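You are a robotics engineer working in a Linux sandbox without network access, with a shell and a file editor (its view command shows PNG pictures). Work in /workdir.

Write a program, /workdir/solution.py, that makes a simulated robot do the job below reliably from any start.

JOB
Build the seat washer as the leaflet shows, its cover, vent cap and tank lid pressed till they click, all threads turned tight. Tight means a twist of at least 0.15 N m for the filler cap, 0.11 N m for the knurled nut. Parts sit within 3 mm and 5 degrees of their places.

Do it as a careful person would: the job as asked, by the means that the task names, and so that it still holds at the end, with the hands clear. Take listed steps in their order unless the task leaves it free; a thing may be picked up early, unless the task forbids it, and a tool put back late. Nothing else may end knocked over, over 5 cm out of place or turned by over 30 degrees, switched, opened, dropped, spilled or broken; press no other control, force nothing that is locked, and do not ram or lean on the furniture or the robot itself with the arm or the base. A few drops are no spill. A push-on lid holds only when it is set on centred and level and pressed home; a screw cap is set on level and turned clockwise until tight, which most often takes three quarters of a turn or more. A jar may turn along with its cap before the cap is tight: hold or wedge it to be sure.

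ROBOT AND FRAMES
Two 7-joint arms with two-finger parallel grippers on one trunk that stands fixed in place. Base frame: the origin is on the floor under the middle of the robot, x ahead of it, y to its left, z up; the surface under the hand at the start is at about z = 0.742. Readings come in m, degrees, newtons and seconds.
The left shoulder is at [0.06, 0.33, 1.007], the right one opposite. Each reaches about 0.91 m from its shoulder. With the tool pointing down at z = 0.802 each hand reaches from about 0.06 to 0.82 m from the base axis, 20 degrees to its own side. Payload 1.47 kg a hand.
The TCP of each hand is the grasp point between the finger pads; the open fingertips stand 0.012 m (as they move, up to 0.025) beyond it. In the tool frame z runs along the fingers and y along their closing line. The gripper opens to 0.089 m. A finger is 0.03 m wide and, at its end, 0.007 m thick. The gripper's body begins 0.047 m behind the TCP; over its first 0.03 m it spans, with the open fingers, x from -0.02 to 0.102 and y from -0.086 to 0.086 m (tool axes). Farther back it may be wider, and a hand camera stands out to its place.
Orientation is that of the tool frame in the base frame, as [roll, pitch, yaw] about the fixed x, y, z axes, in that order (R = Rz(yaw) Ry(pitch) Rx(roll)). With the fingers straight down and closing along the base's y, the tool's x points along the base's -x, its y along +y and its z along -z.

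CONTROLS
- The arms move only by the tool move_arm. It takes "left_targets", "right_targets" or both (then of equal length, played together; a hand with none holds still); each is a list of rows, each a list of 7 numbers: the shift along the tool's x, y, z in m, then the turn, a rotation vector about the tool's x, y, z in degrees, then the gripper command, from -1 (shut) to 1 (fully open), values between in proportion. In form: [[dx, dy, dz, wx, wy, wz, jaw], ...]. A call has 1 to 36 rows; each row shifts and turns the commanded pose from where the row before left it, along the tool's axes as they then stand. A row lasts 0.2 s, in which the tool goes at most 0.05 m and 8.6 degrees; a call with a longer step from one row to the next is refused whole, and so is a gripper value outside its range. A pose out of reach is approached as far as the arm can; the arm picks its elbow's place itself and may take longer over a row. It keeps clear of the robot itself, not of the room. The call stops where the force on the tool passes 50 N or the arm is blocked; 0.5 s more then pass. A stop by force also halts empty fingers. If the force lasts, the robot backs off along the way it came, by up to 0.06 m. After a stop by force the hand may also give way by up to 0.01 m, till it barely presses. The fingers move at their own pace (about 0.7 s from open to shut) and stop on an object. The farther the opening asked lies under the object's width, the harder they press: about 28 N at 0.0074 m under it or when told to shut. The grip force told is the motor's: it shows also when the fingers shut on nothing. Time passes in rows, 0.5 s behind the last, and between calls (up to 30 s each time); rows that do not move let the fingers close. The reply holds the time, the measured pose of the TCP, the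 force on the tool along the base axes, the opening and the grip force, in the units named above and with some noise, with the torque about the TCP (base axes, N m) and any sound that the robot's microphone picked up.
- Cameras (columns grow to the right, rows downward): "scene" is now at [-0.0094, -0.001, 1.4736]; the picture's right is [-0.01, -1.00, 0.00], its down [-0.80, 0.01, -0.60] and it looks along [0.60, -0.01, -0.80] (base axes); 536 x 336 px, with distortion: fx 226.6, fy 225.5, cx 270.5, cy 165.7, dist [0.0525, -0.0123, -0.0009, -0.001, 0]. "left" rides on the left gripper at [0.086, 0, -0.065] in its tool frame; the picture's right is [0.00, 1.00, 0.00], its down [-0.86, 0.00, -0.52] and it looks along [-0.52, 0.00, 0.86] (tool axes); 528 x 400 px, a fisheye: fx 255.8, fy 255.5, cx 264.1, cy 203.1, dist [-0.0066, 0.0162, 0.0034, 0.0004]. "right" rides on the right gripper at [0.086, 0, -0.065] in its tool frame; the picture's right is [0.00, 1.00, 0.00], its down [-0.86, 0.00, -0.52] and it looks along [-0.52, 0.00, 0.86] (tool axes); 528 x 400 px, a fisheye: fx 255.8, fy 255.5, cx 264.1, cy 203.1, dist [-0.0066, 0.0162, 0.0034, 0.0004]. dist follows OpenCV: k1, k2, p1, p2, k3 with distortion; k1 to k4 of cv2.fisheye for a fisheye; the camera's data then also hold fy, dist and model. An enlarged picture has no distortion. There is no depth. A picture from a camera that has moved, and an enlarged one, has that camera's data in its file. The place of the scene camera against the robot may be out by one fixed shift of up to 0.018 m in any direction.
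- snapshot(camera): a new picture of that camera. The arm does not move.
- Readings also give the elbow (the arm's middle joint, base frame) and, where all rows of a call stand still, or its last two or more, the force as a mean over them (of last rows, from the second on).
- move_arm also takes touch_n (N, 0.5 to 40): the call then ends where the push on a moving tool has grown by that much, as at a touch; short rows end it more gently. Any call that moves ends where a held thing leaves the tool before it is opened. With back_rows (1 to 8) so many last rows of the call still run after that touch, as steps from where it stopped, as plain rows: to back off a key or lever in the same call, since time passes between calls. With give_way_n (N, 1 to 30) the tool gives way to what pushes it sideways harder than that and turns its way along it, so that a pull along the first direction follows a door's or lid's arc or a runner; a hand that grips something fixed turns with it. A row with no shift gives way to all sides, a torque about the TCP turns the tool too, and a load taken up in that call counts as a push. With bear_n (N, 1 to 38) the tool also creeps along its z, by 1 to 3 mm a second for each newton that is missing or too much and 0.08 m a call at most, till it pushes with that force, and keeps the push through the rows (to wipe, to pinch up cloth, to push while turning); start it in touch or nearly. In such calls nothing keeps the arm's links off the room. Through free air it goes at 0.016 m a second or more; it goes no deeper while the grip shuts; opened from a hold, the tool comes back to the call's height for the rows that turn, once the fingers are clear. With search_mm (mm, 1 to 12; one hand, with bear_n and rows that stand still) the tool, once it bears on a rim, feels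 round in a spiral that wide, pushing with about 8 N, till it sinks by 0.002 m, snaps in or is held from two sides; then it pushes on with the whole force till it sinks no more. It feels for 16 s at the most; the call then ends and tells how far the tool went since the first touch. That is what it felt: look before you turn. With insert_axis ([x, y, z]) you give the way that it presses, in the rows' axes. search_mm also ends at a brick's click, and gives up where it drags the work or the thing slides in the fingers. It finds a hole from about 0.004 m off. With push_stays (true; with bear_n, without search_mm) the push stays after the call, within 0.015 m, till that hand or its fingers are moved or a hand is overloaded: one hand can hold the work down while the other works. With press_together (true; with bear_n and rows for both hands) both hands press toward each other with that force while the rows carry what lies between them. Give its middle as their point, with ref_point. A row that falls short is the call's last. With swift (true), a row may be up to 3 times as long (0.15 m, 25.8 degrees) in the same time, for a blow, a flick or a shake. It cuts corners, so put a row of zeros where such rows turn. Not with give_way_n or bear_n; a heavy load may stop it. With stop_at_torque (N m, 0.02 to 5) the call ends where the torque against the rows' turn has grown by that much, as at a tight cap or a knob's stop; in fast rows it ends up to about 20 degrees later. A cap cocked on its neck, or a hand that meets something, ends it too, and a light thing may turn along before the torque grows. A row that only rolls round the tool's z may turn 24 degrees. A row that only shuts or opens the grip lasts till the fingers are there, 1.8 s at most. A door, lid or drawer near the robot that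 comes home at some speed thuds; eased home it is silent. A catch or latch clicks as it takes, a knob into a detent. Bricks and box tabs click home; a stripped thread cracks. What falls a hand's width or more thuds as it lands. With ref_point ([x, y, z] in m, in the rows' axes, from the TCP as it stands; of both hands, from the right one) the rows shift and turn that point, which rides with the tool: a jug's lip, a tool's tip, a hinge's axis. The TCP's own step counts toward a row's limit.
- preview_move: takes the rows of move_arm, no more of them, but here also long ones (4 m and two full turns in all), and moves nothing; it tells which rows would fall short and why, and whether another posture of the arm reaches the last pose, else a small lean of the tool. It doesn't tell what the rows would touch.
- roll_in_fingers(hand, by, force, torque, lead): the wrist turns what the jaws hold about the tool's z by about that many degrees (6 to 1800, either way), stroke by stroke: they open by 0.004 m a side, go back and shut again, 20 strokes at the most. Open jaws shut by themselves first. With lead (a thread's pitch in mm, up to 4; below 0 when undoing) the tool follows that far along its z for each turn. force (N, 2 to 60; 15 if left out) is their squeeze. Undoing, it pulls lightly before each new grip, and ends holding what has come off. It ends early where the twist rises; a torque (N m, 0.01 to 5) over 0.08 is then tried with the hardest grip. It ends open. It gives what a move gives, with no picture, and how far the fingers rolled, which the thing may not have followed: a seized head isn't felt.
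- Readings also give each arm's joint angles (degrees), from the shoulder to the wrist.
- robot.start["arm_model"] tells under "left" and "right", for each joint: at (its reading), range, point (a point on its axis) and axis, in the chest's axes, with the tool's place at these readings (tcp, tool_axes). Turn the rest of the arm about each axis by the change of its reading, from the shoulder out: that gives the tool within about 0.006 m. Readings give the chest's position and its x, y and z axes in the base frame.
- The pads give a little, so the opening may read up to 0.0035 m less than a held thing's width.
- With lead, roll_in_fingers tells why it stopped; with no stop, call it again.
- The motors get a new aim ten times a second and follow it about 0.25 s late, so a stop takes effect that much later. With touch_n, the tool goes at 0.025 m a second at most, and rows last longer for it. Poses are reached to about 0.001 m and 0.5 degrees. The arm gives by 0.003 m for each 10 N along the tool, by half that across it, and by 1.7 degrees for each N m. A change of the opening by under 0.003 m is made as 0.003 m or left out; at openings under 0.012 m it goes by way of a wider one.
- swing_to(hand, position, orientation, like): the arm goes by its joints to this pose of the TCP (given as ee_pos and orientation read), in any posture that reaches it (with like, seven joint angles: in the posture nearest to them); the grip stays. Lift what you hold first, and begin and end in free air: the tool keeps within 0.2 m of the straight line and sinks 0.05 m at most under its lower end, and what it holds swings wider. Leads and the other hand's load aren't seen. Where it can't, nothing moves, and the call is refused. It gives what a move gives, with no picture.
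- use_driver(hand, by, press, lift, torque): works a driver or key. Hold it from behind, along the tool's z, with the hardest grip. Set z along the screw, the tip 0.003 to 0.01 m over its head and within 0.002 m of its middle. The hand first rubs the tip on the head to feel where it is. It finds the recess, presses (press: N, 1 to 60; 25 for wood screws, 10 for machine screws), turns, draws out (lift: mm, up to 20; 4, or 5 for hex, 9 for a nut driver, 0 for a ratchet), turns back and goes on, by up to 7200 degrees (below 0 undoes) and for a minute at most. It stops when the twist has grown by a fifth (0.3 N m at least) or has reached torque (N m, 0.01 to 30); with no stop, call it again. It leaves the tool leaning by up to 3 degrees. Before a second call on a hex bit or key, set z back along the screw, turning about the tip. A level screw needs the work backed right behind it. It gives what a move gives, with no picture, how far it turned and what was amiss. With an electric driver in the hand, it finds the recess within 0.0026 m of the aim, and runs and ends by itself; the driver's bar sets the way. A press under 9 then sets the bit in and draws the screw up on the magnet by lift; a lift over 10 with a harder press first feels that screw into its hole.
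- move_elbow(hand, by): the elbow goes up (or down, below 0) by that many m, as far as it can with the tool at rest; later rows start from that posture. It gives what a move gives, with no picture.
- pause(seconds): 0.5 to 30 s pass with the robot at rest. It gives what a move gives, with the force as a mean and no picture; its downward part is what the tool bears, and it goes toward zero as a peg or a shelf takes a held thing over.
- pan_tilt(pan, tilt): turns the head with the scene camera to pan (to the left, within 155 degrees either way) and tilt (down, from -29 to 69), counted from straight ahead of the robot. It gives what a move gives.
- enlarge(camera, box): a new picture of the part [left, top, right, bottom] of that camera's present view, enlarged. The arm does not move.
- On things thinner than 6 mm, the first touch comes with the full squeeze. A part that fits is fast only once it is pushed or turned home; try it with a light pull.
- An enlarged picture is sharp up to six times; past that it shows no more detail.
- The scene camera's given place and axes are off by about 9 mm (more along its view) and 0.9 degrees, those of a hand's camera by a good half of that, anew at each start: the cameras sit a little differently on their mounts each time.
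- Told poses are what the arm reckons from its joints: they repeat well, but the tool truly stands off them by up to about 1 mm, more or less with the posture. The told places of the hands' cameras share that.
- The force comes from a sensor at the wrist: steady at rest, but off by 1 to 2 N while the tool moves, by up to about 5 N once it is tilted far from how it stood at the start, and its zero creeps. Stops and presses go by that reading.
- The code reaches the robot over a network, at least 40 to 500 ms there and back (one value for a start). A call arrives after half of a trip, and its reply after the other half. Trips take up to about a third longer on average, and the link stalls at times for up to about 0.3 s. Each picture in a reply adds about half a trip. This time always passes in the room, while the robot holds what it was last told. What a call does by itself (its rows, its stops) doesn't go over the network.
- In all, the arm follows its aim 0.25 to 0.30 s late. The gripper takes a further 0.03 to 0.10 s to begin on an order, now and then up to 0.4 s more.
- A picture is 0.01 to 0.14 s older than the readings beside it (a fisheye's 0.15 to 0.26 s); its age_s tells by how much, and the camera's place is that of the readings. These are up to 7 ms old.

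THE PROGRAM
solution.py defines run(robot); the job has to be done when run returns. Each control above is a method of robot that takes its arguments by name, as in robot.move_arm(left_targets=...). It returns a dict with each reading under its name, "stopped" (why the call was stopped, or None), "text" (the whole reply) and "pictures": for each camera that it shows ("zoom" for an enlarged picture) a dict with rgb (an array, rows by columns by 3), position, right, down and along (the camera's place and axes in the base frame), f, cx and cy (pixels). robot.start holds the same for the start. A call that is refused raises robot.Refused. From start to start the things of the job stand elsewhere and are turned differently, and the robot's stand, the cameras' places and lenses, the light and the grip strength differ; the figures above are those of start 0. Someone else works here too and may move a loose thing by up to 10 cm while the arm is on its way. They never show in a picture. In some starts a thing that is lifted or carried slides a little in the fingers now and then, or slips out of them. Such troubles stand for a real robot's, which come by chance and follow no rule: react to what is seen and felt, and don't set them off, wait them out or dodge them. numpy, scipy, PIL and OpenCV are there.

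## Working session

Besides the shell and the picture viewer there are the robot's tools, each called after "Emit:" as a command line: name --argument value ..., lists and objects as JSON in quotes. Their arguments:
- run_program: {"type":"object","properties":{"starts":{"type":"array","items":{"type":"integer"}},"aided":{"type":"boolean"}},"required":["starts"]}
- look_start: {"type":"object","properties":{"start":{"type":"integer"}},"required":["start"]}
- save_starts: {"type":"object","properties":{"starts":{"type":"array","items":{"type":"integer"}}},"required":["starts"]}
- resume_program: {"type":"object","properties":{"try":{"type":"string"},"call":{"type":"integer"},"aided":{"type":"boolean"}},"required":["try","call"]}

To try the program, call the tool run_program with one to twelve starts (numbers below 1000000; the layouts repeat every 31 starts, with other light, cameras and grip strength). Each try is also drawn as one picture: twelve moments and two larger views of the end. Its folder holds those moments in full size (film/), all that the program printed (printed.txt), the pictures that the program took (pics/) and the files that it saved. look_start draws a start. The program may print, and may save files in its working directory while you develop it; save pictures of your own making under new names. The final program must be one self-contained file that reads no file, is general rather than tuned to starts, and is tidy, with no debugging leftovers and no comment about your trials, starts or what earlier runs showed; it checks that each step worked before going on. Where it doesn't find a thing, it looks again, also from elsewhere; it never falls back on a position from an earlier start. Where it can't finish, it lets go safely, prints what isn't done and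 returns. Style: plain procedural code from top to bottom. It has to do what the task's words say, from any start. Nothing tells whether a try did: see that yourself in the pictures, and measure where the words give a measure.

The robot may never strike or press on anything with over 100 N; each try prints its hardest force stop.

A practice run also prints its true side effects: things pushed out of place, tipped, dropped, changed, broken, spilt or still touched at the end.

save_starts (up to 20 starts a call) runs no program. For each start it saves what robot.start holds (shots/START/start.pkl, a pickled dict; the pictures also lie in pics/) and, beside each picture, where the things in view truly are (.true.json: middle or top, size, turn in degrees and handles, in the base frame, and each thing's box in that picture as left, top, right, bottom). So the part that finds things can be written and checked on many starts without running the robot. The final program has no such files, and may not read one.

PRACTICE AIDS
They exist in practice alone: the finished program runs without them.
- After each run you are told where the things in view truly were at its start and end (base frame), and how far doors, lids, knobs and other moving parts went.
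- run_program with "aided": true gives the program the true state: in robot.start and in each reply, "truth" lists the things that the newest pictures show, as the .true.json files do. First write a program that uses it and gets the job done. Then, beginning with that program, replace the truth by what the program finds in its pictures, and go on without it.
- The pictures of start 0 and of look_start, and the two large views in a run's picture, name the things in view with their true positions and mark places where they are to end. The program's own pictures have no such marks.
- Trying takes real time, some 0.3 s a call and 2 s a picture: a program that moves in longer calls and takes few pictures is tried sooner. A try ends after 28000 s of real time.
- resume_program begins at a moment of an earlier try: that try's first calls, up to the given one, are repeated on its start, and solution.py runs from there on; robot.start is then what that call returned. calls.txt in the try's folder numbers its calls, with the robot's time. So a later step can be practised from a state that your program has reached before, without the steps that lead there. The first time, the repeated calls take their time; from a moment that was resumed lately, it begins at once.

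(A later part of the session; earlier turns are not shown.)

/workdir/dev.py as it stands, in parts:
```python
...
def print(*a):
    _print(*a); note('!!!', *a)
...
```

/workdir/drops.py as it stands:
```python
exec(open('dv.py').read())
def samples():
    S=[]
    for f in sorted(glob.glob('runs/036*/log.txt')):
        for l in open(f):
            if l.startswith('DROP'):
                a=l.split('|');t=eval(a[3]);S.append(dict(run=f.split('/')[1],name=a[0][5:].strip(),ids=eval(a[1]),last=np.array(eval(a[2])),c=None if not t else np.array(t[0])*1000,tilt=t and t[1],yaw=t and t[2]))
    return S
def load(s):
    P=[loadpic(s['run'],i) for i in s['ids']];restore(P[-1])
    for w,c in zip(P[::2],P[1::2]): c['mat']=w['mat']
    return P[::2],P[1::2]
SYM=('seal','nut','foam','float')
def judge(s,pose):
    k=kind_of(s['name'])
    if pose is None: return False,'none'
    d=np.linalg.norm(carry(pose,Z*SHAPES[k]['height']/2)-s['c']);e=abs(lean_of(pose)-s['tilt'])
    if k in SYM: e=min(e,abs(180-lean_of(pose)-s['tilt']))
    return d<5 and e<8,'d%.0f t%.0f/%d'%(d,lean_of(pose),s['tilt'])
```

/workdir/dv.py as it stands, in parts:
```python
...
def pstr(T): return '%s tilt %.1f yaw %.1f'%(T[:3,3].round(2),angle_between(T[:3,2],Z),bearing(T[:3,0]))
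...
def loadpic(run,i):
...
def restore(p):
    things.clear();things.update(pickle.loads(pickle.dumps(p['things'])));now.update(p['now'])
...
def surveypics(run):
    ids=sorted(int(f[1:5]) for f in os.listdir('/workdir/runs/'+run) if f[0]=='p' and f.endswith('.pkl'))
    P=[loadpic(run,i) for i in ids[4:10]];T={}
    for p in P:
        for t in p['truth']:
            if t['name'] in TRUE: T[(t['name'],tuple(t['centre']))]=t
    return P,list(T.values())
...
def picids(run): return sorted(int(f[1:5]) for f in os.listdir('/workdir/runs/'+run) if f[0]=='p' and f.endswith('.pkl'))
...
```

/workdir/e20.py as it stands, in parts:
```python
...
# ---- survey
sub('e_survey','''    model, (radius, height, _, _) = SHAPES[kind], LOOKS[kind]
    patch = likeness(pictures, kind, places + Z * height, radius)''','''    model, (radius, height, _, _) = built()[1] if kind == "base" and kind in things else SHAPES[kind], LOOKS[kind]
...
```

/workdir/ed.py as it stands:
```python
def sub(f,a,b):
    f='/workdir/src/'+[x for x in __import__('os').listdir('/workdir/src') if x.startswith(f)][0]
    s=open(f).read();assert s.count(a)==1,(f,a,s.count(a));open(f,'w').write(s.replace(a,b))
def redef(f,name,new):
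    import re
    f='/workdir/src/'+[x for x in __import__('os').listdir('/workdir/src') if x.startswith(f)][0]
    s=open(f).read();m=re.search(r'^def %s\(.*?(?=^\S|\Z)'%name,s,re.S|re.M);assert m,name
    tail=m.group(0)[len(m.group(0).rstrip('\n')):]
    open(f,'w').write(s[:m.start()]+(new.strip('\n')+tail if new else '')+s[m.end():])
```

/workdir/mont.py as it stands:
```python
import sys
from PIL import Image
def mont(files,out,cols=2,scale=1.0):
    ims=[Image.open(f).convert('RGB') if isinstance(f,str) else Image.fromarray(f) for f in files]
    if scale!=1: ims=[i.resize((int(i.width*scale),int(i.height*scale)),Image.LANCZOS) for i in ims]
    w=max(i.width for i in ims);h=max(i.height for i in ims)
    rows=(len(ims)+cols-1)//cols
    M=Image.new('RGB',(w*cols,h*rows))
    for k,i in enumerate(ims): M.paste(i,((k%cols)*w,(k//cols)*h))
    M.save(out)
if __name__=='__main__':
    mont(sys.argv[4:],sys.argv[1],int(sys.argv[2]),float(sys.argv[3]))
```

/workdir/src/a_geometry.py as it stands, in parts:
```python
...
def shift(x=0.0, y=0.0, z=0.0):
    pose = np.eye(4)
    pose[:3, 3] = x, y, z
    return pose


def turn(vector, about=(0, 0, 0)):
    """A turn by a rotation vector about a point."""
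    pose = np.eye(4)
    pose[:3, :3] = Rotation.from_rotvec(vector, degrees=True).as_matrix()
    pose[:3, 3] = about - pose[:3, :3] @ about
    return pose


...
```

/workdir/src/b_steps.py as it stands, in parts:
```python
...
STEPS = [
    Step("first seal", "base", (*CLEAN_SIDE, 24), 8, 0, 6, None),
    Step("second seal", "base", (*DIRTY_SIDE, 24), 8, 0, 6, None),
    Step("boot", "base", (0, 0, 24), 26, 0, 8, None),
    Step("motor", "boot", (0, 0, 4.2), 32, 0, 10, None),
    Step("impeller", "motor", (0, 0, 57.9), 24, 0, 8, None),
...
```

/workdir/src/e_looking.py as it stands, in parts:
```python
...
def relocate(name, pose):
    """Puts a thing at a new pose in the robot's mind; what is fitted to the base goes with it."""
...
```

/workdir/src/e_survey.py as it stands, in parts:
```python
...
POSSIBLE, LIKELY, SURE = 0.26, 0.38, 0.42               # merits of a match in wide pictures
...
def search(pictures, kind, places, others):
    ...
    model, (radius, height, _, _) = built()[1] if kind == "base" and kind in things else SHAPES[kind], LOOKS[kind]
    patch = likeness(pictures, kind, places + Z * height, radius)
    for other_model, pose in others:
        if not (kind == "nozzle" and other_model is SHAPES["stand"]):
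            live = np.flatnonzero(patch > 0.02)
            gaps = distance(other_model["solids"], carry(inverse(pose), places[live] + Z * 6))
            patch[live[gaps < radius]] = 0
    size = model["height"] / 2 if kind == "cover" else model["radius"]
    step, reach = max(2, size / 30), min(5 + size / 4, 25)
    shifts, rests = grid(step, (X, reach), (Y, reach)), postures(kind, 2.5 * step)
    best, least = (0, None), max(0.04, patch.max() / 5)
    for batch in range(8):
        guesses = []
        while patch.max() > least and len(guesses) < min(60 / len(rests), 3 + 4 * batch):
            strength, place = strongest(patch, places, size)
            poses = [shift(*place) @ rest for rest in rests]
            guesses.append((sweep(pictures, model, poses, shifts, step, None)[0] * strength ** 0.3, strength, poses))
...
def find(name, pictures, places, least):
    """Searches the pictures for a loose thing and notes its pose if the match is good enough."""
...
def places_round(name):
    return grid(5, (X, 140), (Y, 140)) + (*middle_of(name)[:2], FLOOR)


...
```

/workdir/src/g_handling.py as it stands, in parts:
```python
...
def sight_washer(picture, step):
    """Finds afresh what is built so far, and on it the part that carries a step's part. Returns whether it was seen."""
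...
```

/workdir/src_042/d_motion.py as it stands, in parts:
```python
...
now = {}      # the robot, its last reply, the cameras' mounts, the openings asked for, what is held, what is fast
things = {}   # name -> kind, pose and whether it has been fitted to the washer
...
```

```bash
cd /workdir; export OMP_NUM_THREADS=1; cat > t76.py <<'E'
exec(open('dv.py').read())
_search=search
def search(P,k,*a):
    r=_search(P,k,*a);print('  ',k,len(P),'%.2f'%r[0],r[1] is not None and pstr(r[1]));return r
for run,ids in(('042_start96',(504,507,510)),('042_start47',(505,508,511)),('042_start101',())):
    ids=[i for i in picids(run) if ids and i>=ids[0]-1][:3]
    if not ids: continue
    P=[loadpic(run,i) for i in ids];restore(P[0]);print(run,ids,pstr(things['base']['pose']));t0=time.time()
    print(find('base',P,places_round('base'),SURE),pstr(things['base']['pose']),time.time()-t0)
    restore(P[0]);relocate('base',shift(60,-50,0)@turn(Z*25,things['base']['pose'][:3,3])@things['base']['pose'])
    print(find('base',P,places_round('base'),SURE),pstr(things['base']['pose']),time.time()-t0)
E
python3 t76.py; cat t25.py | head -30; cat bs.sh
```

```text
042_start96 [504, 507, 510] [ 722.37 -149.52  742.  ] tilt 0.0 yaw -95.6
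   base 3 0.45 [ 724.27 -151.27  742.  ] tilt 0.0 yaw -95.4
True [ 724.27 -151.27  742.  ] tilt 0.0 yaw -95.4 21.14477276802063
   base 3 0.42 [ 725.09 -152.37  742.  ] tilt 0.0 yaw -95.8
True [ 725.09 -152.37  742.  ] tilt 0.0 yaw -95.8 35.38569951057434
042_start47 [506, 509, 512] [ 648.54 -153.3   742.  ] tilt 0.0 yaw -85.9
   base 3 0.32 [ 653.86 -178.63  742.  ] tilt 0.0 yaw -87.4
False [ 648.54 -153.3   742.  ] tilt 0.0 yaw -85.9 8.965936183929443
   base 3 0.24 [ 653.79 -177.89  742.  ] tilt 0.0 yaw -87.4
False [ 708.54 -203.3   742.  ] tilt 0.0 yaw -60.9 14.611122369766235
exec(open('drops.py').read())
S=[s for s in samples() if s['c'] is not None and s['c'][2]>700];part=int(sys.argv[1]);only=[int(a) for a in sys.argv[2:]];out={}
for i,s in list(enumerate(S))[part::2]:
    if only and i not in only: continue
    W,C=load(s);k=kind_of(s['name']);others=bodies(s['name']);t=time.time()
    places=grid(5,(X,140),(Y,140))+(*(s['c'][:2]+(40,-30)),FLOOR)
    points, size = (places[::2, None] + Z * np.arange(5, 170, 10)[:, None]).reshape(-1, 3), span(SHAPES[k])
    points = points[np.abs(gap_to(others, points) - size / 2 - 3) < size / 2]
    patch = likeness(W, k, points, 0.6 * LOOKS[k][0]);c=[strongest(patch,points,size) for _ in range(5)]
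    ds=[np.linalg.norm(m-s['c']) for _,m in c];j=([n for n in range(5) if ds[n]<size+5]+[int(np.argmin(ds))])[0];t1=time.time()
    sh,pose=search_fallen(C,k,c[j][1] if ds[j]<size+5 else s['c']+3,others);ok,txt=judge(s,pose)
    print(i,k,'rank%d st%.2f d%.0f'%(j,c[j][0],ds[j]),'OK' if ok else 'BAD','%.2f'%sh,txt,'z%d'%s['c'][2],'%.0fs'%(time.time()-t1),flush=True)
    pickle.dump(pose,open('/tmp/fallen%d.pkl'%i,'wb'))
sort -n /tmp/b0.txt /tmp/b1.txt > /tmp/b.txt; echo OK $(grep -c OK /tmp/b.txt) of $(wc -l < /tmp/b.txt); awk '$6=="BAD" || $7<0.6 || $3>"rank1"' /tmp/b.txt
```

```bash
cd /workdir; export OMP_NUM_THREADS=1; cat > e23.py <<'E'
exec(open('ed.py').read())
sub('e_survey','min(5 + size / 4, 25)','5 + size / 4')
E
python3 e23.py; cat >> t76.py <<'E'
    DEBUG=True;step=[s for s in STEPS if s.name==now['step']][0]
    for p in P: restore(P[0]);print(sight_washer(p,step))
    DEBUG=False
E
(python3 t76.py > /tmp/a.txt 2>&1 & python3 t8.py 042_start47 042_start51 042_start98 041_start23 042_start96 042_start101 > /tmp/b.txt 2>&1; wait); cat /tmp/a.txt /tmp/b.txt; awk '$2=="waste"||$2=="cover"' /tmp/b0.txt /tmp/b1.txt
```

```text
042_start96 [504, 507, 510] [ 722.37 -149.52  742.  ] tilt 0.0 yaw -95.6
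   base 3 0.67 [ 723.81 -150.72  742.  ] tilt 0.0 yaw -95.3
True [ 723.81 -150.72  742.  ] tilt 0.0 yaw -95.3 5.775817632675171
   base 3 0.68 [ 723.81 -150.73  742.  ] tilt 0.0 yaw -95.3
True [ 723.81 -150.73  742.  ] tilt 0.0 yaw -95.3 13.639258623123169
   washer 0.85 334 d[ 1.4  -1.04  0.78] r[ 0.07 -0.12  0.38] [ 723.77 -150.56  742.78] tilt 0.1 yaw -95.2
True
   washer 0.8 411 d[ 1.65 -1.29  1.31] r[ 0.08 -0.14  0.27] [ 724.03 -150.81  743.31] tilt 0.2 yaw -95.4
True
   washer 0.87 384 d[ 1.77 -1.12  1.49] r[-0.04 -0.15  0.29] [ 724.15 -150.64  743.49] tilt 0.2 yaw -95.3
True
042_start47 [506, 509, 512] [ 648.54 -153.3   742.  ] tilt 0.0 yaw -85.9
   base 3 0.69 [ 649.24 -153.2   742.  ] tilt 0.0 yaw -85.9
True [ 649.24 -153.2   742.  ] tilt 0.0 yaw -85.9 5.63697075843811
   base 3 0.67 [ 649.24 -153.21  742.  ] tilt 0.0 yaw -85.9
True [ 649.24 -153.21  742.  ] tilt 0.0 yaw -85.9 10.469875574111938
   washer 0.86 245 d[0.18 0.53 0.5 ] r[0.02 0.05 0.14] [ 648.72 -152.77  742.5 ] tilt 0.1 yaw -85.8
True
   washer 0.87 334 d[0.87 0.08 0.97] r[ 0.01 -0.05  0.  ] [ 649.41 -153.22  742.97] tilt 0.1 yaw -85.9
True
   washer 0.85 130 d[0.38 0.37 0.39] r[0.05 0.04 0.14] [ 648.92 -152.93  742.39] tilt 0.1 yaw -85.8
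True
042_start47 30s 18 waste:0.41 
042_start51 52s 18 base:0.42 cap:0.40 seal:0.39 seal:0.39 boot:0.30 motor:0.35 strai:0.37 
042_start98 21s 18 cap:0.42 seal:0.38 seal:0.38 
041_start23 21s 18  
042_start96 23s 18 cover:0.42 
042_start101 26s 17  
2 waste rank0 st0.45 d16 OK 0.79 d2 t99/99 z786 39s
16 cover rank1 st0.58 d13 OK 0.72 d2 t110/110 z815 19s
28 waste rank0 st0.43 d74 OK 0.75 d3 t95/95 z778 53s
48 waste rank0 st0.59 d23 OK 0.83 d1 t0/0 z790 53s
56 waste rank1 st0.35 d44 OK 0.88 d2 t0/0 z838 53s
64 cover rank0 st0.67 d12 OK 0.79 d2 t90/90 z771 20s
74 cover rank1 st0.63 d5 OK 0.69 d2 t91/90 z771 19s
67 waste rank0 st0.46 d53 OK 0.71 d2 t89/90 z771 53s
```

```bash
cd /workdir; export OMP_NUM_THREADS=1; cat > t77.py <<'E'
exec(open('dv.py').read())
for run in sys.argv[1:]:
    P,T=surveypics(run);print(run,[np.exp(p['mat']).round().tolist() for p in P],[round(p['noise'],2) for p in P])
P,T=surveypics(sys.argv[1]);mont([p['rgb'][::-1,::-1] for p in P],'v.png',3,.9)
E
python3 t77.py 042_start51 042_start98 042_start47 041_start20; (python3 t25.py 0 2 16 28 48 56 64 74 > /tmp/b0.txt 2>&1 & python3 t25.py 1 67 > /tmp/b1.txt 2>&1; wait); cat /tmp/b0.txt /tmp/b1.txt
```

```text
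042_start51 [[195.0, 191.0, 168.0], [195.0, 191.0, 168.0], [180.0, 164.0, 138.0], [180.0, 164.0, 138.0], [170.0, 155.0, 130.0], [175.0, 158.0, 133.0]] [0.6, 0.6, np.float32(1.03), np.float32(1.14), np.float32(1.23), np.float32(1.17)]
042_start98 [[172.0, 168.0, 149.0], [172.0, 168.0, 149.0], [139.0, 154.0, 144.0], [139.0, 154.0, 144.0], [127.0, 139.0, 129.0], [132.0, 143.0, 133.0]] [0.6, 0.6, np.float32(0.63), np.float32(0.74), np.float32(0.83), np.float32(0.68)]
042_start47 [[165.0, 159.0, 142.0], [165.0, 159.0, 142.0], [173.0, 171.0, 154.0], [173.0, 171.0, 154.0], [169.0, 165.0, 148.0], [175.0, 169.0, 151.0]] [0.6, 0.6, np.float32(0.86), np.float32(0.94), np.float32(0.96), np.float32(0.88)]
041_start20 [[151.0, 143.0, 123.0], [151.0, 143.0, 123.0], [187.0, 180.0, 158.0], [187.0, 180.0, 158.0], [184.0, 176.0, 154.0], [170.0, 160.0, 140.0]] [np.float32(0.96), np.float32(0.87), np.float32(0.63), np.float32(0.71), np.float32(0.84), np.float32(0.78)]
2 waste rank0 st0.45 d16 OK 0.79 d2 t99/99 z786 40s
16 cover rank1 st0.58 d13 OK 0.72 d2 t110/110 z815 14s
28 waste rank0 st0.43 d74 OK 0.75 d3 t95/95 z778 48s
48 waste rank0 st0.59 d23 OK 0.83 d1 t0/0 z790 43s
56 waste rank1 st0.35 d44 OK 0.88 d2 t0/0 z838 33s
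64 cover rank0 st0.67 d12 OK 0.75 d2 t90/90 z771 14s
74 cover rank1 st0.63 d5 OK 0.69 d2 t91/90 z771 12s
67 waste rank0 st0.46 d53 OK 0.71 d2 t89/90 z771 43s
```

View /workdir/v.png

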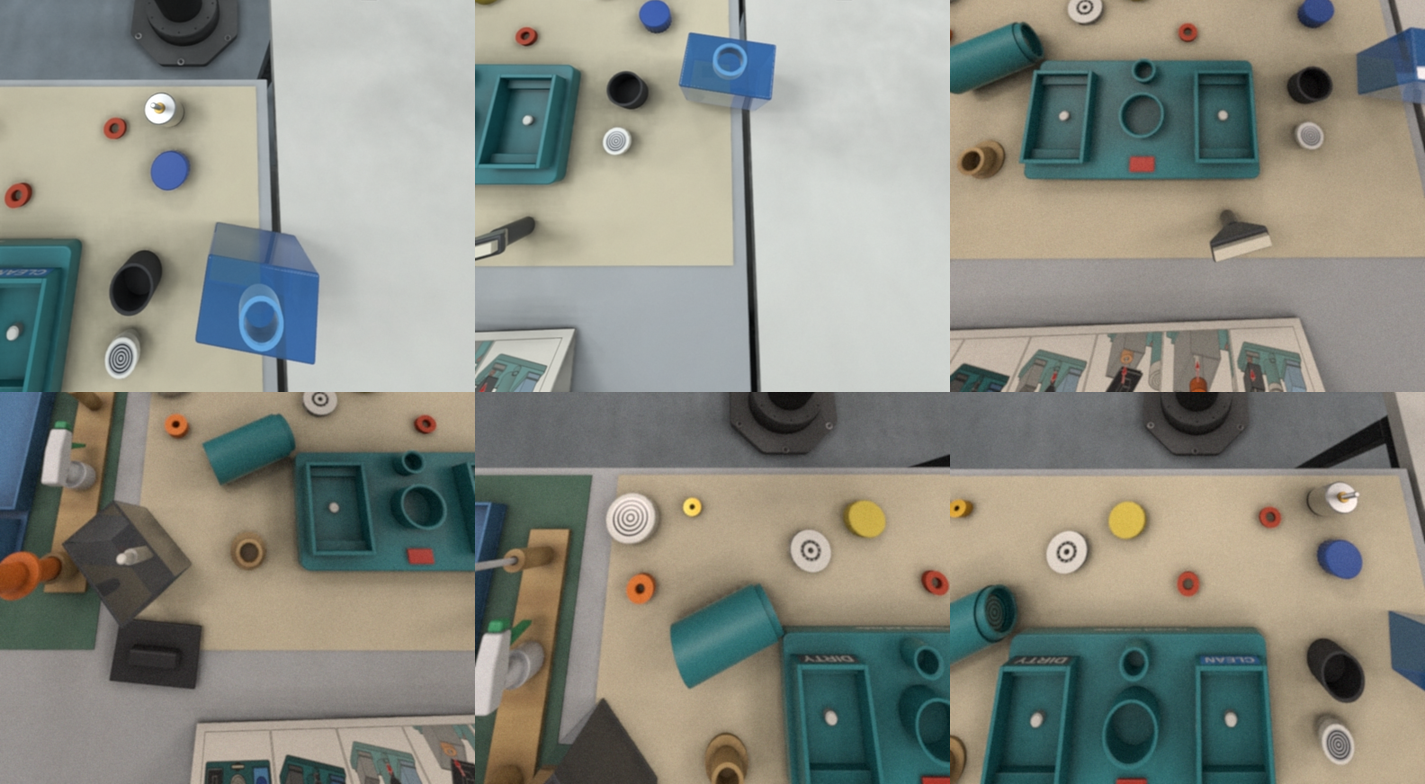

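```bash
cd /workdir; ls; wc -l src/*
```

```text
ba.py
ba2.py
bench_c,d,e.pkl
bench_cur,a,b.pkl
bench_f.pkl
bench_g.pkl
bench_h,i.pkl
bench_off.pkl
bs.sh
build.py
bundle.py
cal0.npy
ctx.py
dev.py
drops.py
dv.py
e.py
e1.py
e10.py
e11.py
e12.py
e13.py
e14.py
e15.py
e16.py
e17.py
e18.py
e19.py
e2.py
e20.py
e21.py
e22.py
e23.py
e3.py
e4.py
e40.py
e41.py
e42.py
e43.py
e44.py
e45.py
e46.py
e47.py
e48.py
e49.py
e5.py
e6.py
e7.py
e8.py
e9.py
ed.py
edge0.py
fitbase.py
fitbase2.py
fitfinger.py
fitparts.py
lg.py
lib0.py
mont.py
o1.txt
o2.txt
o3.txt
pics
rollcal.pkl
rollcal.py
runs
scalecheck.py
seg.py
shots
solution.py
sp.py
src
src_034
src_035
src_037
src_038
src_040
src_041
src_042
start0
t1.py
t10.py
t11.py
t12.py
t13.py
t14.py
t15.py
t16.py
t17.py
t18.py
t19.py
t2.py
t20.py
t21.py
t22.py
t23.py
t24.py
t25.py
t26.py
t27.py
t28.py
t29.py
t3.py
t30.py
t31.py
t32.py
t33.py
t34.py
t35.py
t36.py
t37.py
t38.py
t39.py
t4.py
t40.py
t41.py
t42.py
t43.py
t44.py
t45.py
t46.py
t47.py
t48.py
t49.py
t5.py
t50.py
t51.py
t52.py
t53.py
t54.py
t55.py
t56.py
t57.py
t58.py
t59.py
t6.py
t60.py
t61.py
t62.py
t63.py
t64.py
t65.py
t7.py
t70.py
t71.py
t72.py
t73.py
t74.py
t75.py
t76.py
t77.py
t8.py
t9.py
v.png
v1.png
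v2.png
var.py
x1.py
x2.py
x3.py
x4.py
x6.py
xlib.py
   126 src/a_geometry.py
   142 src/b_models.py
    23 src/b_steps.py
   192 src/c_vision.py
   241 src/d_motion.py
   146 src/e_looking.py
   342 src/e_survey.py
   182 src/f_planning.py
   165 src/f_rescue.py
   283 src/g_handling.py
   154 src/h_threads.py
    85 src/i_main.py
  2081 total
```

```bash
cd /workdir; cat src/d_motion.py src/f_rescue.py
```

```text
# ---------------------------------------------------------------- moving the arms

SIDE = {"left": 1, "right": -1}
HIGH = 250    # the height over the table at which an empty hand travels
OVER_ALL = 130   # the height at which it clears any loose part
ANYWHERE = np.inf   # a leeway for moves whose end doesn't matter
now = {}      # the robot, its last reply, the cameras' mounts, the openings asked for, what is held, what is fast
things = {}   # name -> kind, pose and whether it has been fitted to the washer


class Trouble(Exception):
    """A step went wrong and has to be tried afresh."""


class Impasse(Exception):
    """The job can't be finished."""


def call(control, **arguments):
    reply = getattr(now["robot"], control)(**arguments)
    if "clock" in reply:
        now["reply"] = reply
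    sounds = str(reply.get("heard") or "")
    now["catches"] += sounds.count("snap") - sounds.count("pop")
    if "snap" in sounds and now["step"] in CLICKS:
        now["fast"].add(now["step"])
    return reply


def aim(hand):
    """The pose that the hand was last told, which its rows count from; it follows that more truly than it reads."""
    told = now["told"].get(hand)
    return told if told is not None and miss(hand, told) < 1.6 else tool(hand)


def tool(hand):
    pose = shift(*np.array(now["reply"][hand + "_ee_pos"]) * 1000)
    pose[:3, :3] = Rotation.from_euler("xyz", now["reply"][hand + "_orientation"], degrees=True).as_matrix()
    return pose


def opening(hand):
    return now["reply"][hand + "_finger_gap"] * 1000


def shoulder(hand):
    return np.array([60, 330 * SIDE[hand], 1007])


def pointing(heading, tilt):
    """The fingers down with the camera toward the heading, and tilted to point that way."""
    return turn(Z * heading) @ turn(-Y * tilt) @ turn(X * 180)


def to_wrist(hand, poses):
    return poses[..., :3, 3] - 247 * poses[..., :3, 2] - shoulder(hand)


def outward(hand, poses):
    """The bearing of the wrist from the shoulder."""
    return bearing(to_wrist(hand, poses).T)


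def wrist_roll(hand, poses):
    """How far the hand is rolled from the middle of its range, where the camera faces outward."""
    return wrap(bearing(poses[..., :3, 1].T) + 90 - outward(hand, poses))


def spare_reach(hand, poses):
    along, wrist = poses[..., :3, 2], to_wrist(hand, poses)
    height = (wrist * along).sum(-1)
    return 648.9 - np.hypot(np.linalg.norm(wrist - height[..., None] * along, axis=-1) - 76, height)


def leaned(hand, pose):
    """The pose, leaned outward about the TCP as far as it takes to reach it."""
    axis = np.cross(unit((pose[:3, 3] - shoulder(hand)) * (1, 1, 0)), Z)
    for _ in range(40):
        if spare_reach(hand, pose) > 6:
            break
        pose = turn(axis, pose[:3, 3]) @ pose
    return pose


def roll_between(hand, start, end):
    """The turn about the upright from one pose to another, the way round that keeps the wrist off its stop."""
    roll = wrist_roll(hand, end) - wrist_roll(hand, start) + outward(hand, end) - outward(hand, start)
    return roll if abs(wrap(roll)) > 40 else wrap(roll)


def between(hand, start, end, share):
    roll = roll_between(hand, start, end)
    pose = turn(Z * roll * share) @ turn(turn_of(turn(-Z * roll) @ end @ inverse(start)) * share) @ start
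    pose[:3, 3] = start[:3, 3] + share * (end[:3, 3] - start[:3, 3])
    return pose


def way(hand, start, end, step, bend):
    """The poses of the rows from start to end, at most step and bend apart."""
    count = int(max(np.linalg.norm(end[:3, 3] - start[:3, 3]) / step, abs(roll_between(hand, start, end)) / bend)) + 1
    while True:
        poses = [start] + [leaned(hand, between(hand, start, end, k / count)) for k in range(1, count)] + [end]
        if count > 100 or all(np.linalg.norm(turn_of(b @ inverse(a))) < bend for a, b in zip(poses, poses[1:])):
            return poses[1:]
        count += 1


def row(hand, change=np.eye(4)):
    jaw = np.clip(2 * now["asked"][hand] / FULLY_OPEN - 1, -1, 1)
    return [float(value) for value in (*change[:3, 3] / 1000, *turn_of(change), jaw)]


def move(hand, *goals, step=45, bend=8.4, rest=0, **options):
    """Moves through the goals, then rests for some rows. Returns the reply."""
    poses = [aim(hand)]
    for goal in goals:
        poses += way(hand, poses[-1], goal, step, bend)
    rows = [row(hand, inverse(a) @ b) for a, b in zip(poses, poses[1:])] + [row(hand)] * rest
    for first in range(0, len(rows), 36):
        reply = call("move_arm", **{hand + "_targets": rows[first:first + 36]}, **options)
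        if reply["stopped"]:
            break
    now["told"][hand] = None if reply["stopped"] else poses[-1]
    return reply


def miss(hand, goal):
    """How far the tool is from the goal, counting a degree as a millimetre."""
    change = inverse(tool(hand)) @ goal
    return np.linalg.norm(np.r_[change[:3, 3], turn_of(change)])


def go(hand, *goals, step=45, within=2, **options):
    """Moves through free air and makes sure that the tool has come that near the last goal."""
    for _ in range(3):
        stopped = move(hand, *goals, step=step, rest=2, **options)["stopped"]
        if now["held"] and not holding(now["held"].hand, now["held"].pinch):
            raise Trouble("it slipped out of the fingers")
        if stopped and "left the tool" not in stopped:
            now["lost"] = "base"
            raise Trouble("the arm was stopped on its way")
        if not stopped:
            goals = goals[-1:]
            if miss(hand, goals[0]) < within:
                return
    if miss(hand, goals[-1]) > within + 2:
        raise Trouble("the arm can't reach there")


def lower(hand, *goals):
    """Lowers the open fingers, feeling for what might be in their way."""
    move(hand, *goals, step=5, rest=2, touch_n=5)
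    if miss(hand, goals[-1]) > 3:
        raise Trouble("the fingers met something")


def holding(hand, pinch):
    least = max(pinch.width - pinch.squeeze - 1, 0.65 * pinch.width - 2)
    return least < opening(hand) < pinch.width + 3 and now["reply"][hand + "_grasp_force"] > 0.5


def grip(hand, *gaps):
    """Sets the fingers to one opening after the other and lets them come to rest."""
    rows = []
    for now["asked"][hand] in gaps:
        rows += [row(hand)] * 2
    call("move_arm", **{hand + "_targets": rows + [row(hand)]})


def take_hold(hand, pinch, gently=True):
    """Shuts the fingers on something; gently, they first slow down just short of it."""
    gap = pinch.width - pinch.squeeze
    grip(hand, *([max(pinch.width + 2, 13), gap] if gently else [gap]))
    for _ in range(3):
        if now["reply"]["stopped"] or not holding(hand, pinch):   # they may not have come to rest yet
            grip(hand, gap)
    if not holding(hand, pinch):
        grip(hand, max(pinch.width, opening(hand)) + 8)
        raise Trouble("the fingers missed it")


def raised(pose, by):
    return shift(z=by) @ pose


def at_height(hand, pose, height):
    return leaned(hand, raised(pose, FLOOR + height - pose[2, 3]))


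def withdraw(hand):
    """Takes the empty hand straight up to where it can travel."""
    if tool(hand)[2, 3] < FLOOR + HIGH - 10:
        height = max(HIGH, tool(hand)[2, 3] - FLOOR + 60)
        go(hand, leaned(hand, raised(tool(hand), 60)), at_height(hand, tool(hand), height), within=20)


def swing_to(hand, pose, like=None):
    """Swings the hand by its joints to a pose, with the elbow up unless told otherwise. Returns whether it found a way."""
    like = like or [-SIDE[hand] * outward(hand, pose), -10, 0, 100, 0, 60, SIDE[hand] * wrist_roll(hand, pose)]
    orientation = Rotation.from_matrix(pose[:3, :3]).as_euler("xyz", degrees=True)
    try:
        call("swing_to", hand=hand, position=(pose[:3, 3] / 1000).tolist(), orientation=orientation.tolist(),
             like=[float(angle) for angle in like])
    except now["robot"].Refused:
        return False
    now["told"][hand] = pose
    return True


def swing(hand, pose):
    """Takes the empty hand high over the table to a pose, if need be in several stages."""
    withdraw(hand)
    for share in (0.5, 0.35, 0.65, 0.2):
        if swing_to(hand, pose):
            return
        swing_to(hand, leaned(hand, between(hand, tool(hand), pose, share)))
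    go(hand, pose)


def unwind(hand, pose):
    """If the wrist has wound itself up on its way to a pose, swings it round the other way high over that pose."""
    *arm, twist, bend, roll = now["reply"][hand + "_joint angles"]
    if abs(twist) > 110 or miss(hand, pose) > 15:
        go(hand, leaned(hand, raised(tool(hand), 70)), within=ANYWHERE)
        swing_to(hand, leaned(hand, raised(pose, 70)), abs(twist) > 110 and [*arm, wrap(twist + 180), -bend, wrap(roll + 180)])
        go(hand, pose, within=20)


def park(hand):
    pose = shift(380, 500 * SIDE[hand], FLOOR + 300) @ pointing(0, 14)
    if miss(hand, pose) > 30:
        swing(hand, pose)


def other(hand):
    return "left" if hand == "right" else "right"


def take_turn(hand):
    """Gets the other hand out of this one's way."""
    park(other(hand))
# ---------------------------------------------------------------- planning for parts that have fallen
# A fallen part is pinched wherever the fingers get at it. A round one offers its whole side and, if it is short,
# its two ends; the others offer these faces. breadth is half the width of a flat one; a wall has an offset from the axis.

CLASPS = {
    "clean": [Pinch(58.6, 0, 94, 0, 8, 46), Pinch(32, 98, 114, None, 8)],
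    "strainer": [Pinch(30.8, 15, 23, None, 6), Pinch(22.5, 1, 14, None, 6)],
    "waste": [Pinch(59, 0, 96, 0, 8, 46), Pinch(2.8, 60, 96, 90, 8, 26, 44.8), Pinch(9, 71, 87, None, 9)],
    "lid": [Pinch(16.3, 13, 27, 0, 8, 25), Pinch(52.4, 13, 27, 90, 8, 7), Pinch(58.7, 7, 11, 0, 8, 45)],
    "nozzle": [Pinch(54.2, 64, 79, 0, 8, 7), Pinch(16.3, 52, 79, 90, 8, 14), Pinch(19.2, 0, 42, None, 8)],
}
SNUG = 8          # the leeway of the fingers round a fallen part
MOST_SLANT = 46   # how far from level they may close


def faces_of(kind):
    """The pinches for a fallen part, each with frames midway between the pads, which close along their y."""
    model, found = SHAPES[kind], []
    for pinch in CLASPS.get(kind, [PINCHES[kind][0]._replace(low=0)]):
        closings = range(0, 360, 15) if pinch.closing is None else (pinch.closing, pinch.closing + 180)
        found.append((pinch, [turn(Z * (closing - 90)) @ shift(0, offset, (pinch.low + pinch.high) / 2)
                              for closing in closings for offset in {pinch.offset, -pinch.offset}]))
    if kind not in OBLONG and model["height"] < 40:
        half = 0.7 * model["radius"]
        found.append((Pinch(model["height"], -half, half, None, 7, half),
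                      [shift(z=model["height"] / 2) @ turn(X * quarter) for quarter in (90, -90)]))
    return found


def clasps(kind, pinch, frames):
    """Holds from all sides in which the pads lap over a part's faces, and how weak each of them is."""
    half, tips = (pinch.high - pinch.low) / 2, []
    for angle, aside, depth in product(range(0, 360, 15), (0, 8, -8, 15, -15), (4, 7, 11, 17, 26)):
        edge = np.abs(turn(Y * angle)[:3, 2]) @ (pinch.breadth, 0, half)
        tips.append(turn(Y * angle) @ shift(aside, 0, depth - edge))
    spots = np.array([(x * pinch.breadth, 0, z * half) for x, z in product(np.linspace(-1, 1, 9), repeat=2)])
    x, _, z = np.array([carry(inverse(tip), spots) for tip in tips]).T
    lap = np.minimum(np.minimum(15.5 - np.abs(x), -z), z + 36).max(0)
    tips, lap = np.array(tips)[lap > 3.4], lap[lap > 3.4]
    tips = np.concatenate([frame @ tips for frame in frames])
    lever = np.linalg.norm((tips @ shift(z=-8))[:, :3, 3] - bulk_of(kind), axis=1)
    return tips @ shift(z=-fingertip(pinch.width)), np.tile(30 / np.minimum(lap, 10), len(frames)) + lever / 8


def awkwardness(poses, gap):
    """How bad each pose of the tool is by its tilt alone; it is ruled out if the hand would touch the table."""
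    (points, radii), (tilt, slant) = balls_at(poses, gap), tilts(poses)
    possible = (tilt < 76) & (slant < MOST_SLANT) & ((points[..., 2] - radii).min(1) > FLOOR + 2)
    return np.where(possible, (tilt / 25) ** 2 + (slant / 15) ** 2, np.inf)


def resting_ways(kind):
    """The poses in which a part can be let go over the table, each with the cost of what is then left to do.

    It may be on its foot, on its rim so that it rocks onto its foot, on a side or on its head.
    """
    model = SHAPES[kind]
    rocking = np.degrees(np.arctan2(model["solids"][0, 3], bulk_of(kind)[2])) - 18
    leans = {0: 0, 90: 25, 180: 40} | ({rocking: 8} if rocking > 25 else {})
    if kind in EITHER_WAY:
        leans |= {180: 0, 180 - rocking: 8}
    ways = []
    for lean, cost in leans.items():
        for roll in range(0, 360 if lean % 180 else 1, 90 if kind in OBLONG else 15):
            way_up = turn(Y * lean) @ turn(Z * roll)
            way_up = shift(*-carry(way_up, Z * model["height"] / 2)[:2], FLOOR - lowest(model, way_up)) @ way_up
            ways.append((raised(way_up, 4 if cost else 0), cost))
    return ways


def ways_to_rescue(name, others):
    """Plans to take a fallen part, each for a way of setting it down but not yet for a place; the cheapest first."""
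    kind, start, plans = things[name]["kind"], things[name]["pose"], []
    for (pinch, frames), back in product(faces_of(kind), (0, 30)):
        gap, (holds, weak) = pinch.width + SNUG, clasps(kind, pinch, frames)
        good = np.isfinite(awkwardness(start @ holds, gap))
        good[good] = passes(kind, start, holds[good], gap, back)
        if not good.any():
            continue
        holds = holds[good]
        weak = weak[good] + (tilts(start @ holds)[1] / 15) ** 2 + back / 10
        leaving = [(rest, awkwardness(rest @ holds, gap) + cost) for rest, cost in resting_ways(kind)]
        for hand in SIDE:
            taking = weak + np.max([costs(hand, start @ holds @ shift(z=-z), gap + 1, others, middle_of(name), 40, 25, MOST_SLANT)
                                    for z in {0, back}], 0)
            plans += [Plan(taking[k] + cost[k], name, hand, pinch, holds[k], start, rest, back, True)
                      for rest, cost in leaving for k in np.argsort(taking + cost)[:3]]
    return sorted((plan for plan in plans if np.isfinite(plan.cost)), key=lambda plan: plan.cost)


def plan_rescue(name, others, keep_off=()):
    """Plans to set a fallen part down on a free place: standing, or else so that it can be stood up next."""
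    kind, best = things[name]["kind"], Plan(np.inf)
    places = free_places(name, [*others, *keep_off])
    for plan in ways_to_rescue(name, others)[:600]:
        gap = plan.pinch.width + SNUG
        if plan.cost > best.cost - 5 or not passes(kind, plan.goal, plan.hold[None], gap, plan.back)[0]:
            continue
        for place in places:
            stops = np.array([shift(*place[:2]) @ turn(Z * yaw) @ plan.goal for yaw in range(0, 360, 20)])
            cost = plan.cost + np.max([costs(plan.hand, stops @ plan.hold @ shift(z=-z), gap, others, place + Z * 20, 30, 99, MOST_SLANT)
                                       for z in {0, plan.back}], 0)
            if abs(plan.goal[2, 2]) < 0.1:   # it is stood up from the side of its top, which should face the robot
                cost += np.abs(wrap(bearing(stops[:, :3, 2].T) - 180)) / 25
            for k in np.argsort(cost):
                if cost[k] < best.cost and gap_to(others, carry(raised(stops[k], 20), SHAPES[kind]["edges"][:, :3])).min() > 8:
                    best = plan._replace(cost=cost[k], goal=stops[k])
    return best


# ---------------------------------------------------------------- choosing the next move

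def plan_aside(step, others, keep_off=()):
    """Plans to set a step's part down on a free place."""
    start, plan = things[step.name]["pose"], Plan(np.inf)
    if step.name == "cover" or not lying(start):
        plan = plan_relay(step, others, keep_off)
    if plan.cost > HARD:
        plan = cheapest([plan, plan_rescue(step.name, others, keep_off)])
    return plan


def plan_part(step, others):
    """Plans to take a step's part to its place, or else to a better start. Returns whether it gets to its place too."""
    start, direct = things[step.name]["pose"], Plan(np.inf)
    if step.name == "cover" or not lying(start):
        direct = plan_move(step.name, start, place_of(step), step.entry, others)
    if direct.cost > EASY:
        aside = plan_aside(step, others)
        if aside.cost < direct.cost - 10:
            return aside, False
    return direct, True


def plan_ahead(step):
    """Before the washer grows by a tall part: plans to fetch out any part that would be hard to get at behind it."""
    base, pose = body("base")
    for later in STEPS[STEPS.index(step) + 1:] if SHAPES[kind_of(step.name)]["height"] > 60 else []:
        if later.name in things and distance(base["solids"], carry(inverse(pose), middle_of(later.name))) < 120:
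            cost = plan_part(later, at_its_turn(later))[0].cost
            if cost > HARD - 10:
                aside = plan_aside(later, bodies(later.name))
                if aside.cost < min(cost - 15, HARD):
                    return aside
    return None


def plan_step(step):
    """The next move toward a step; where its part is hemmed in, that is to set a neighbour aside."""
    early = plan_ahead(step)
    if early:
        return early, False
    plan, final = plan_part(step, bodies(step.name))
    round_it = (shape([tube(90, 0, 100)], [ring(90, 0)]), shift(*middle_of(step.name)[:2], FLOOR))
    for later in STEPS[STEPS.index(step) + 1:]:
        if plan.cost > HARD and later.name in things and np.linalg.norm(middle_of(later.name) - middle_of(step.name)) < 190:
            without = plan_part(step, bodies(step.name, later.name))[0]
            if without.cost < plan.cost - 15:
                aside = plan_aside(later, bodies(later.name), [round_it])
                if aside.cost < plan.cost - 15:
                    plan, final = aside._replace(cost=max(aside.cost, without.cost)), False
    if not np.isfinite(plan.cost):
        now["lost"] = step.name
        raise Trouble("no hand can get at it")
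    return plan, final
```

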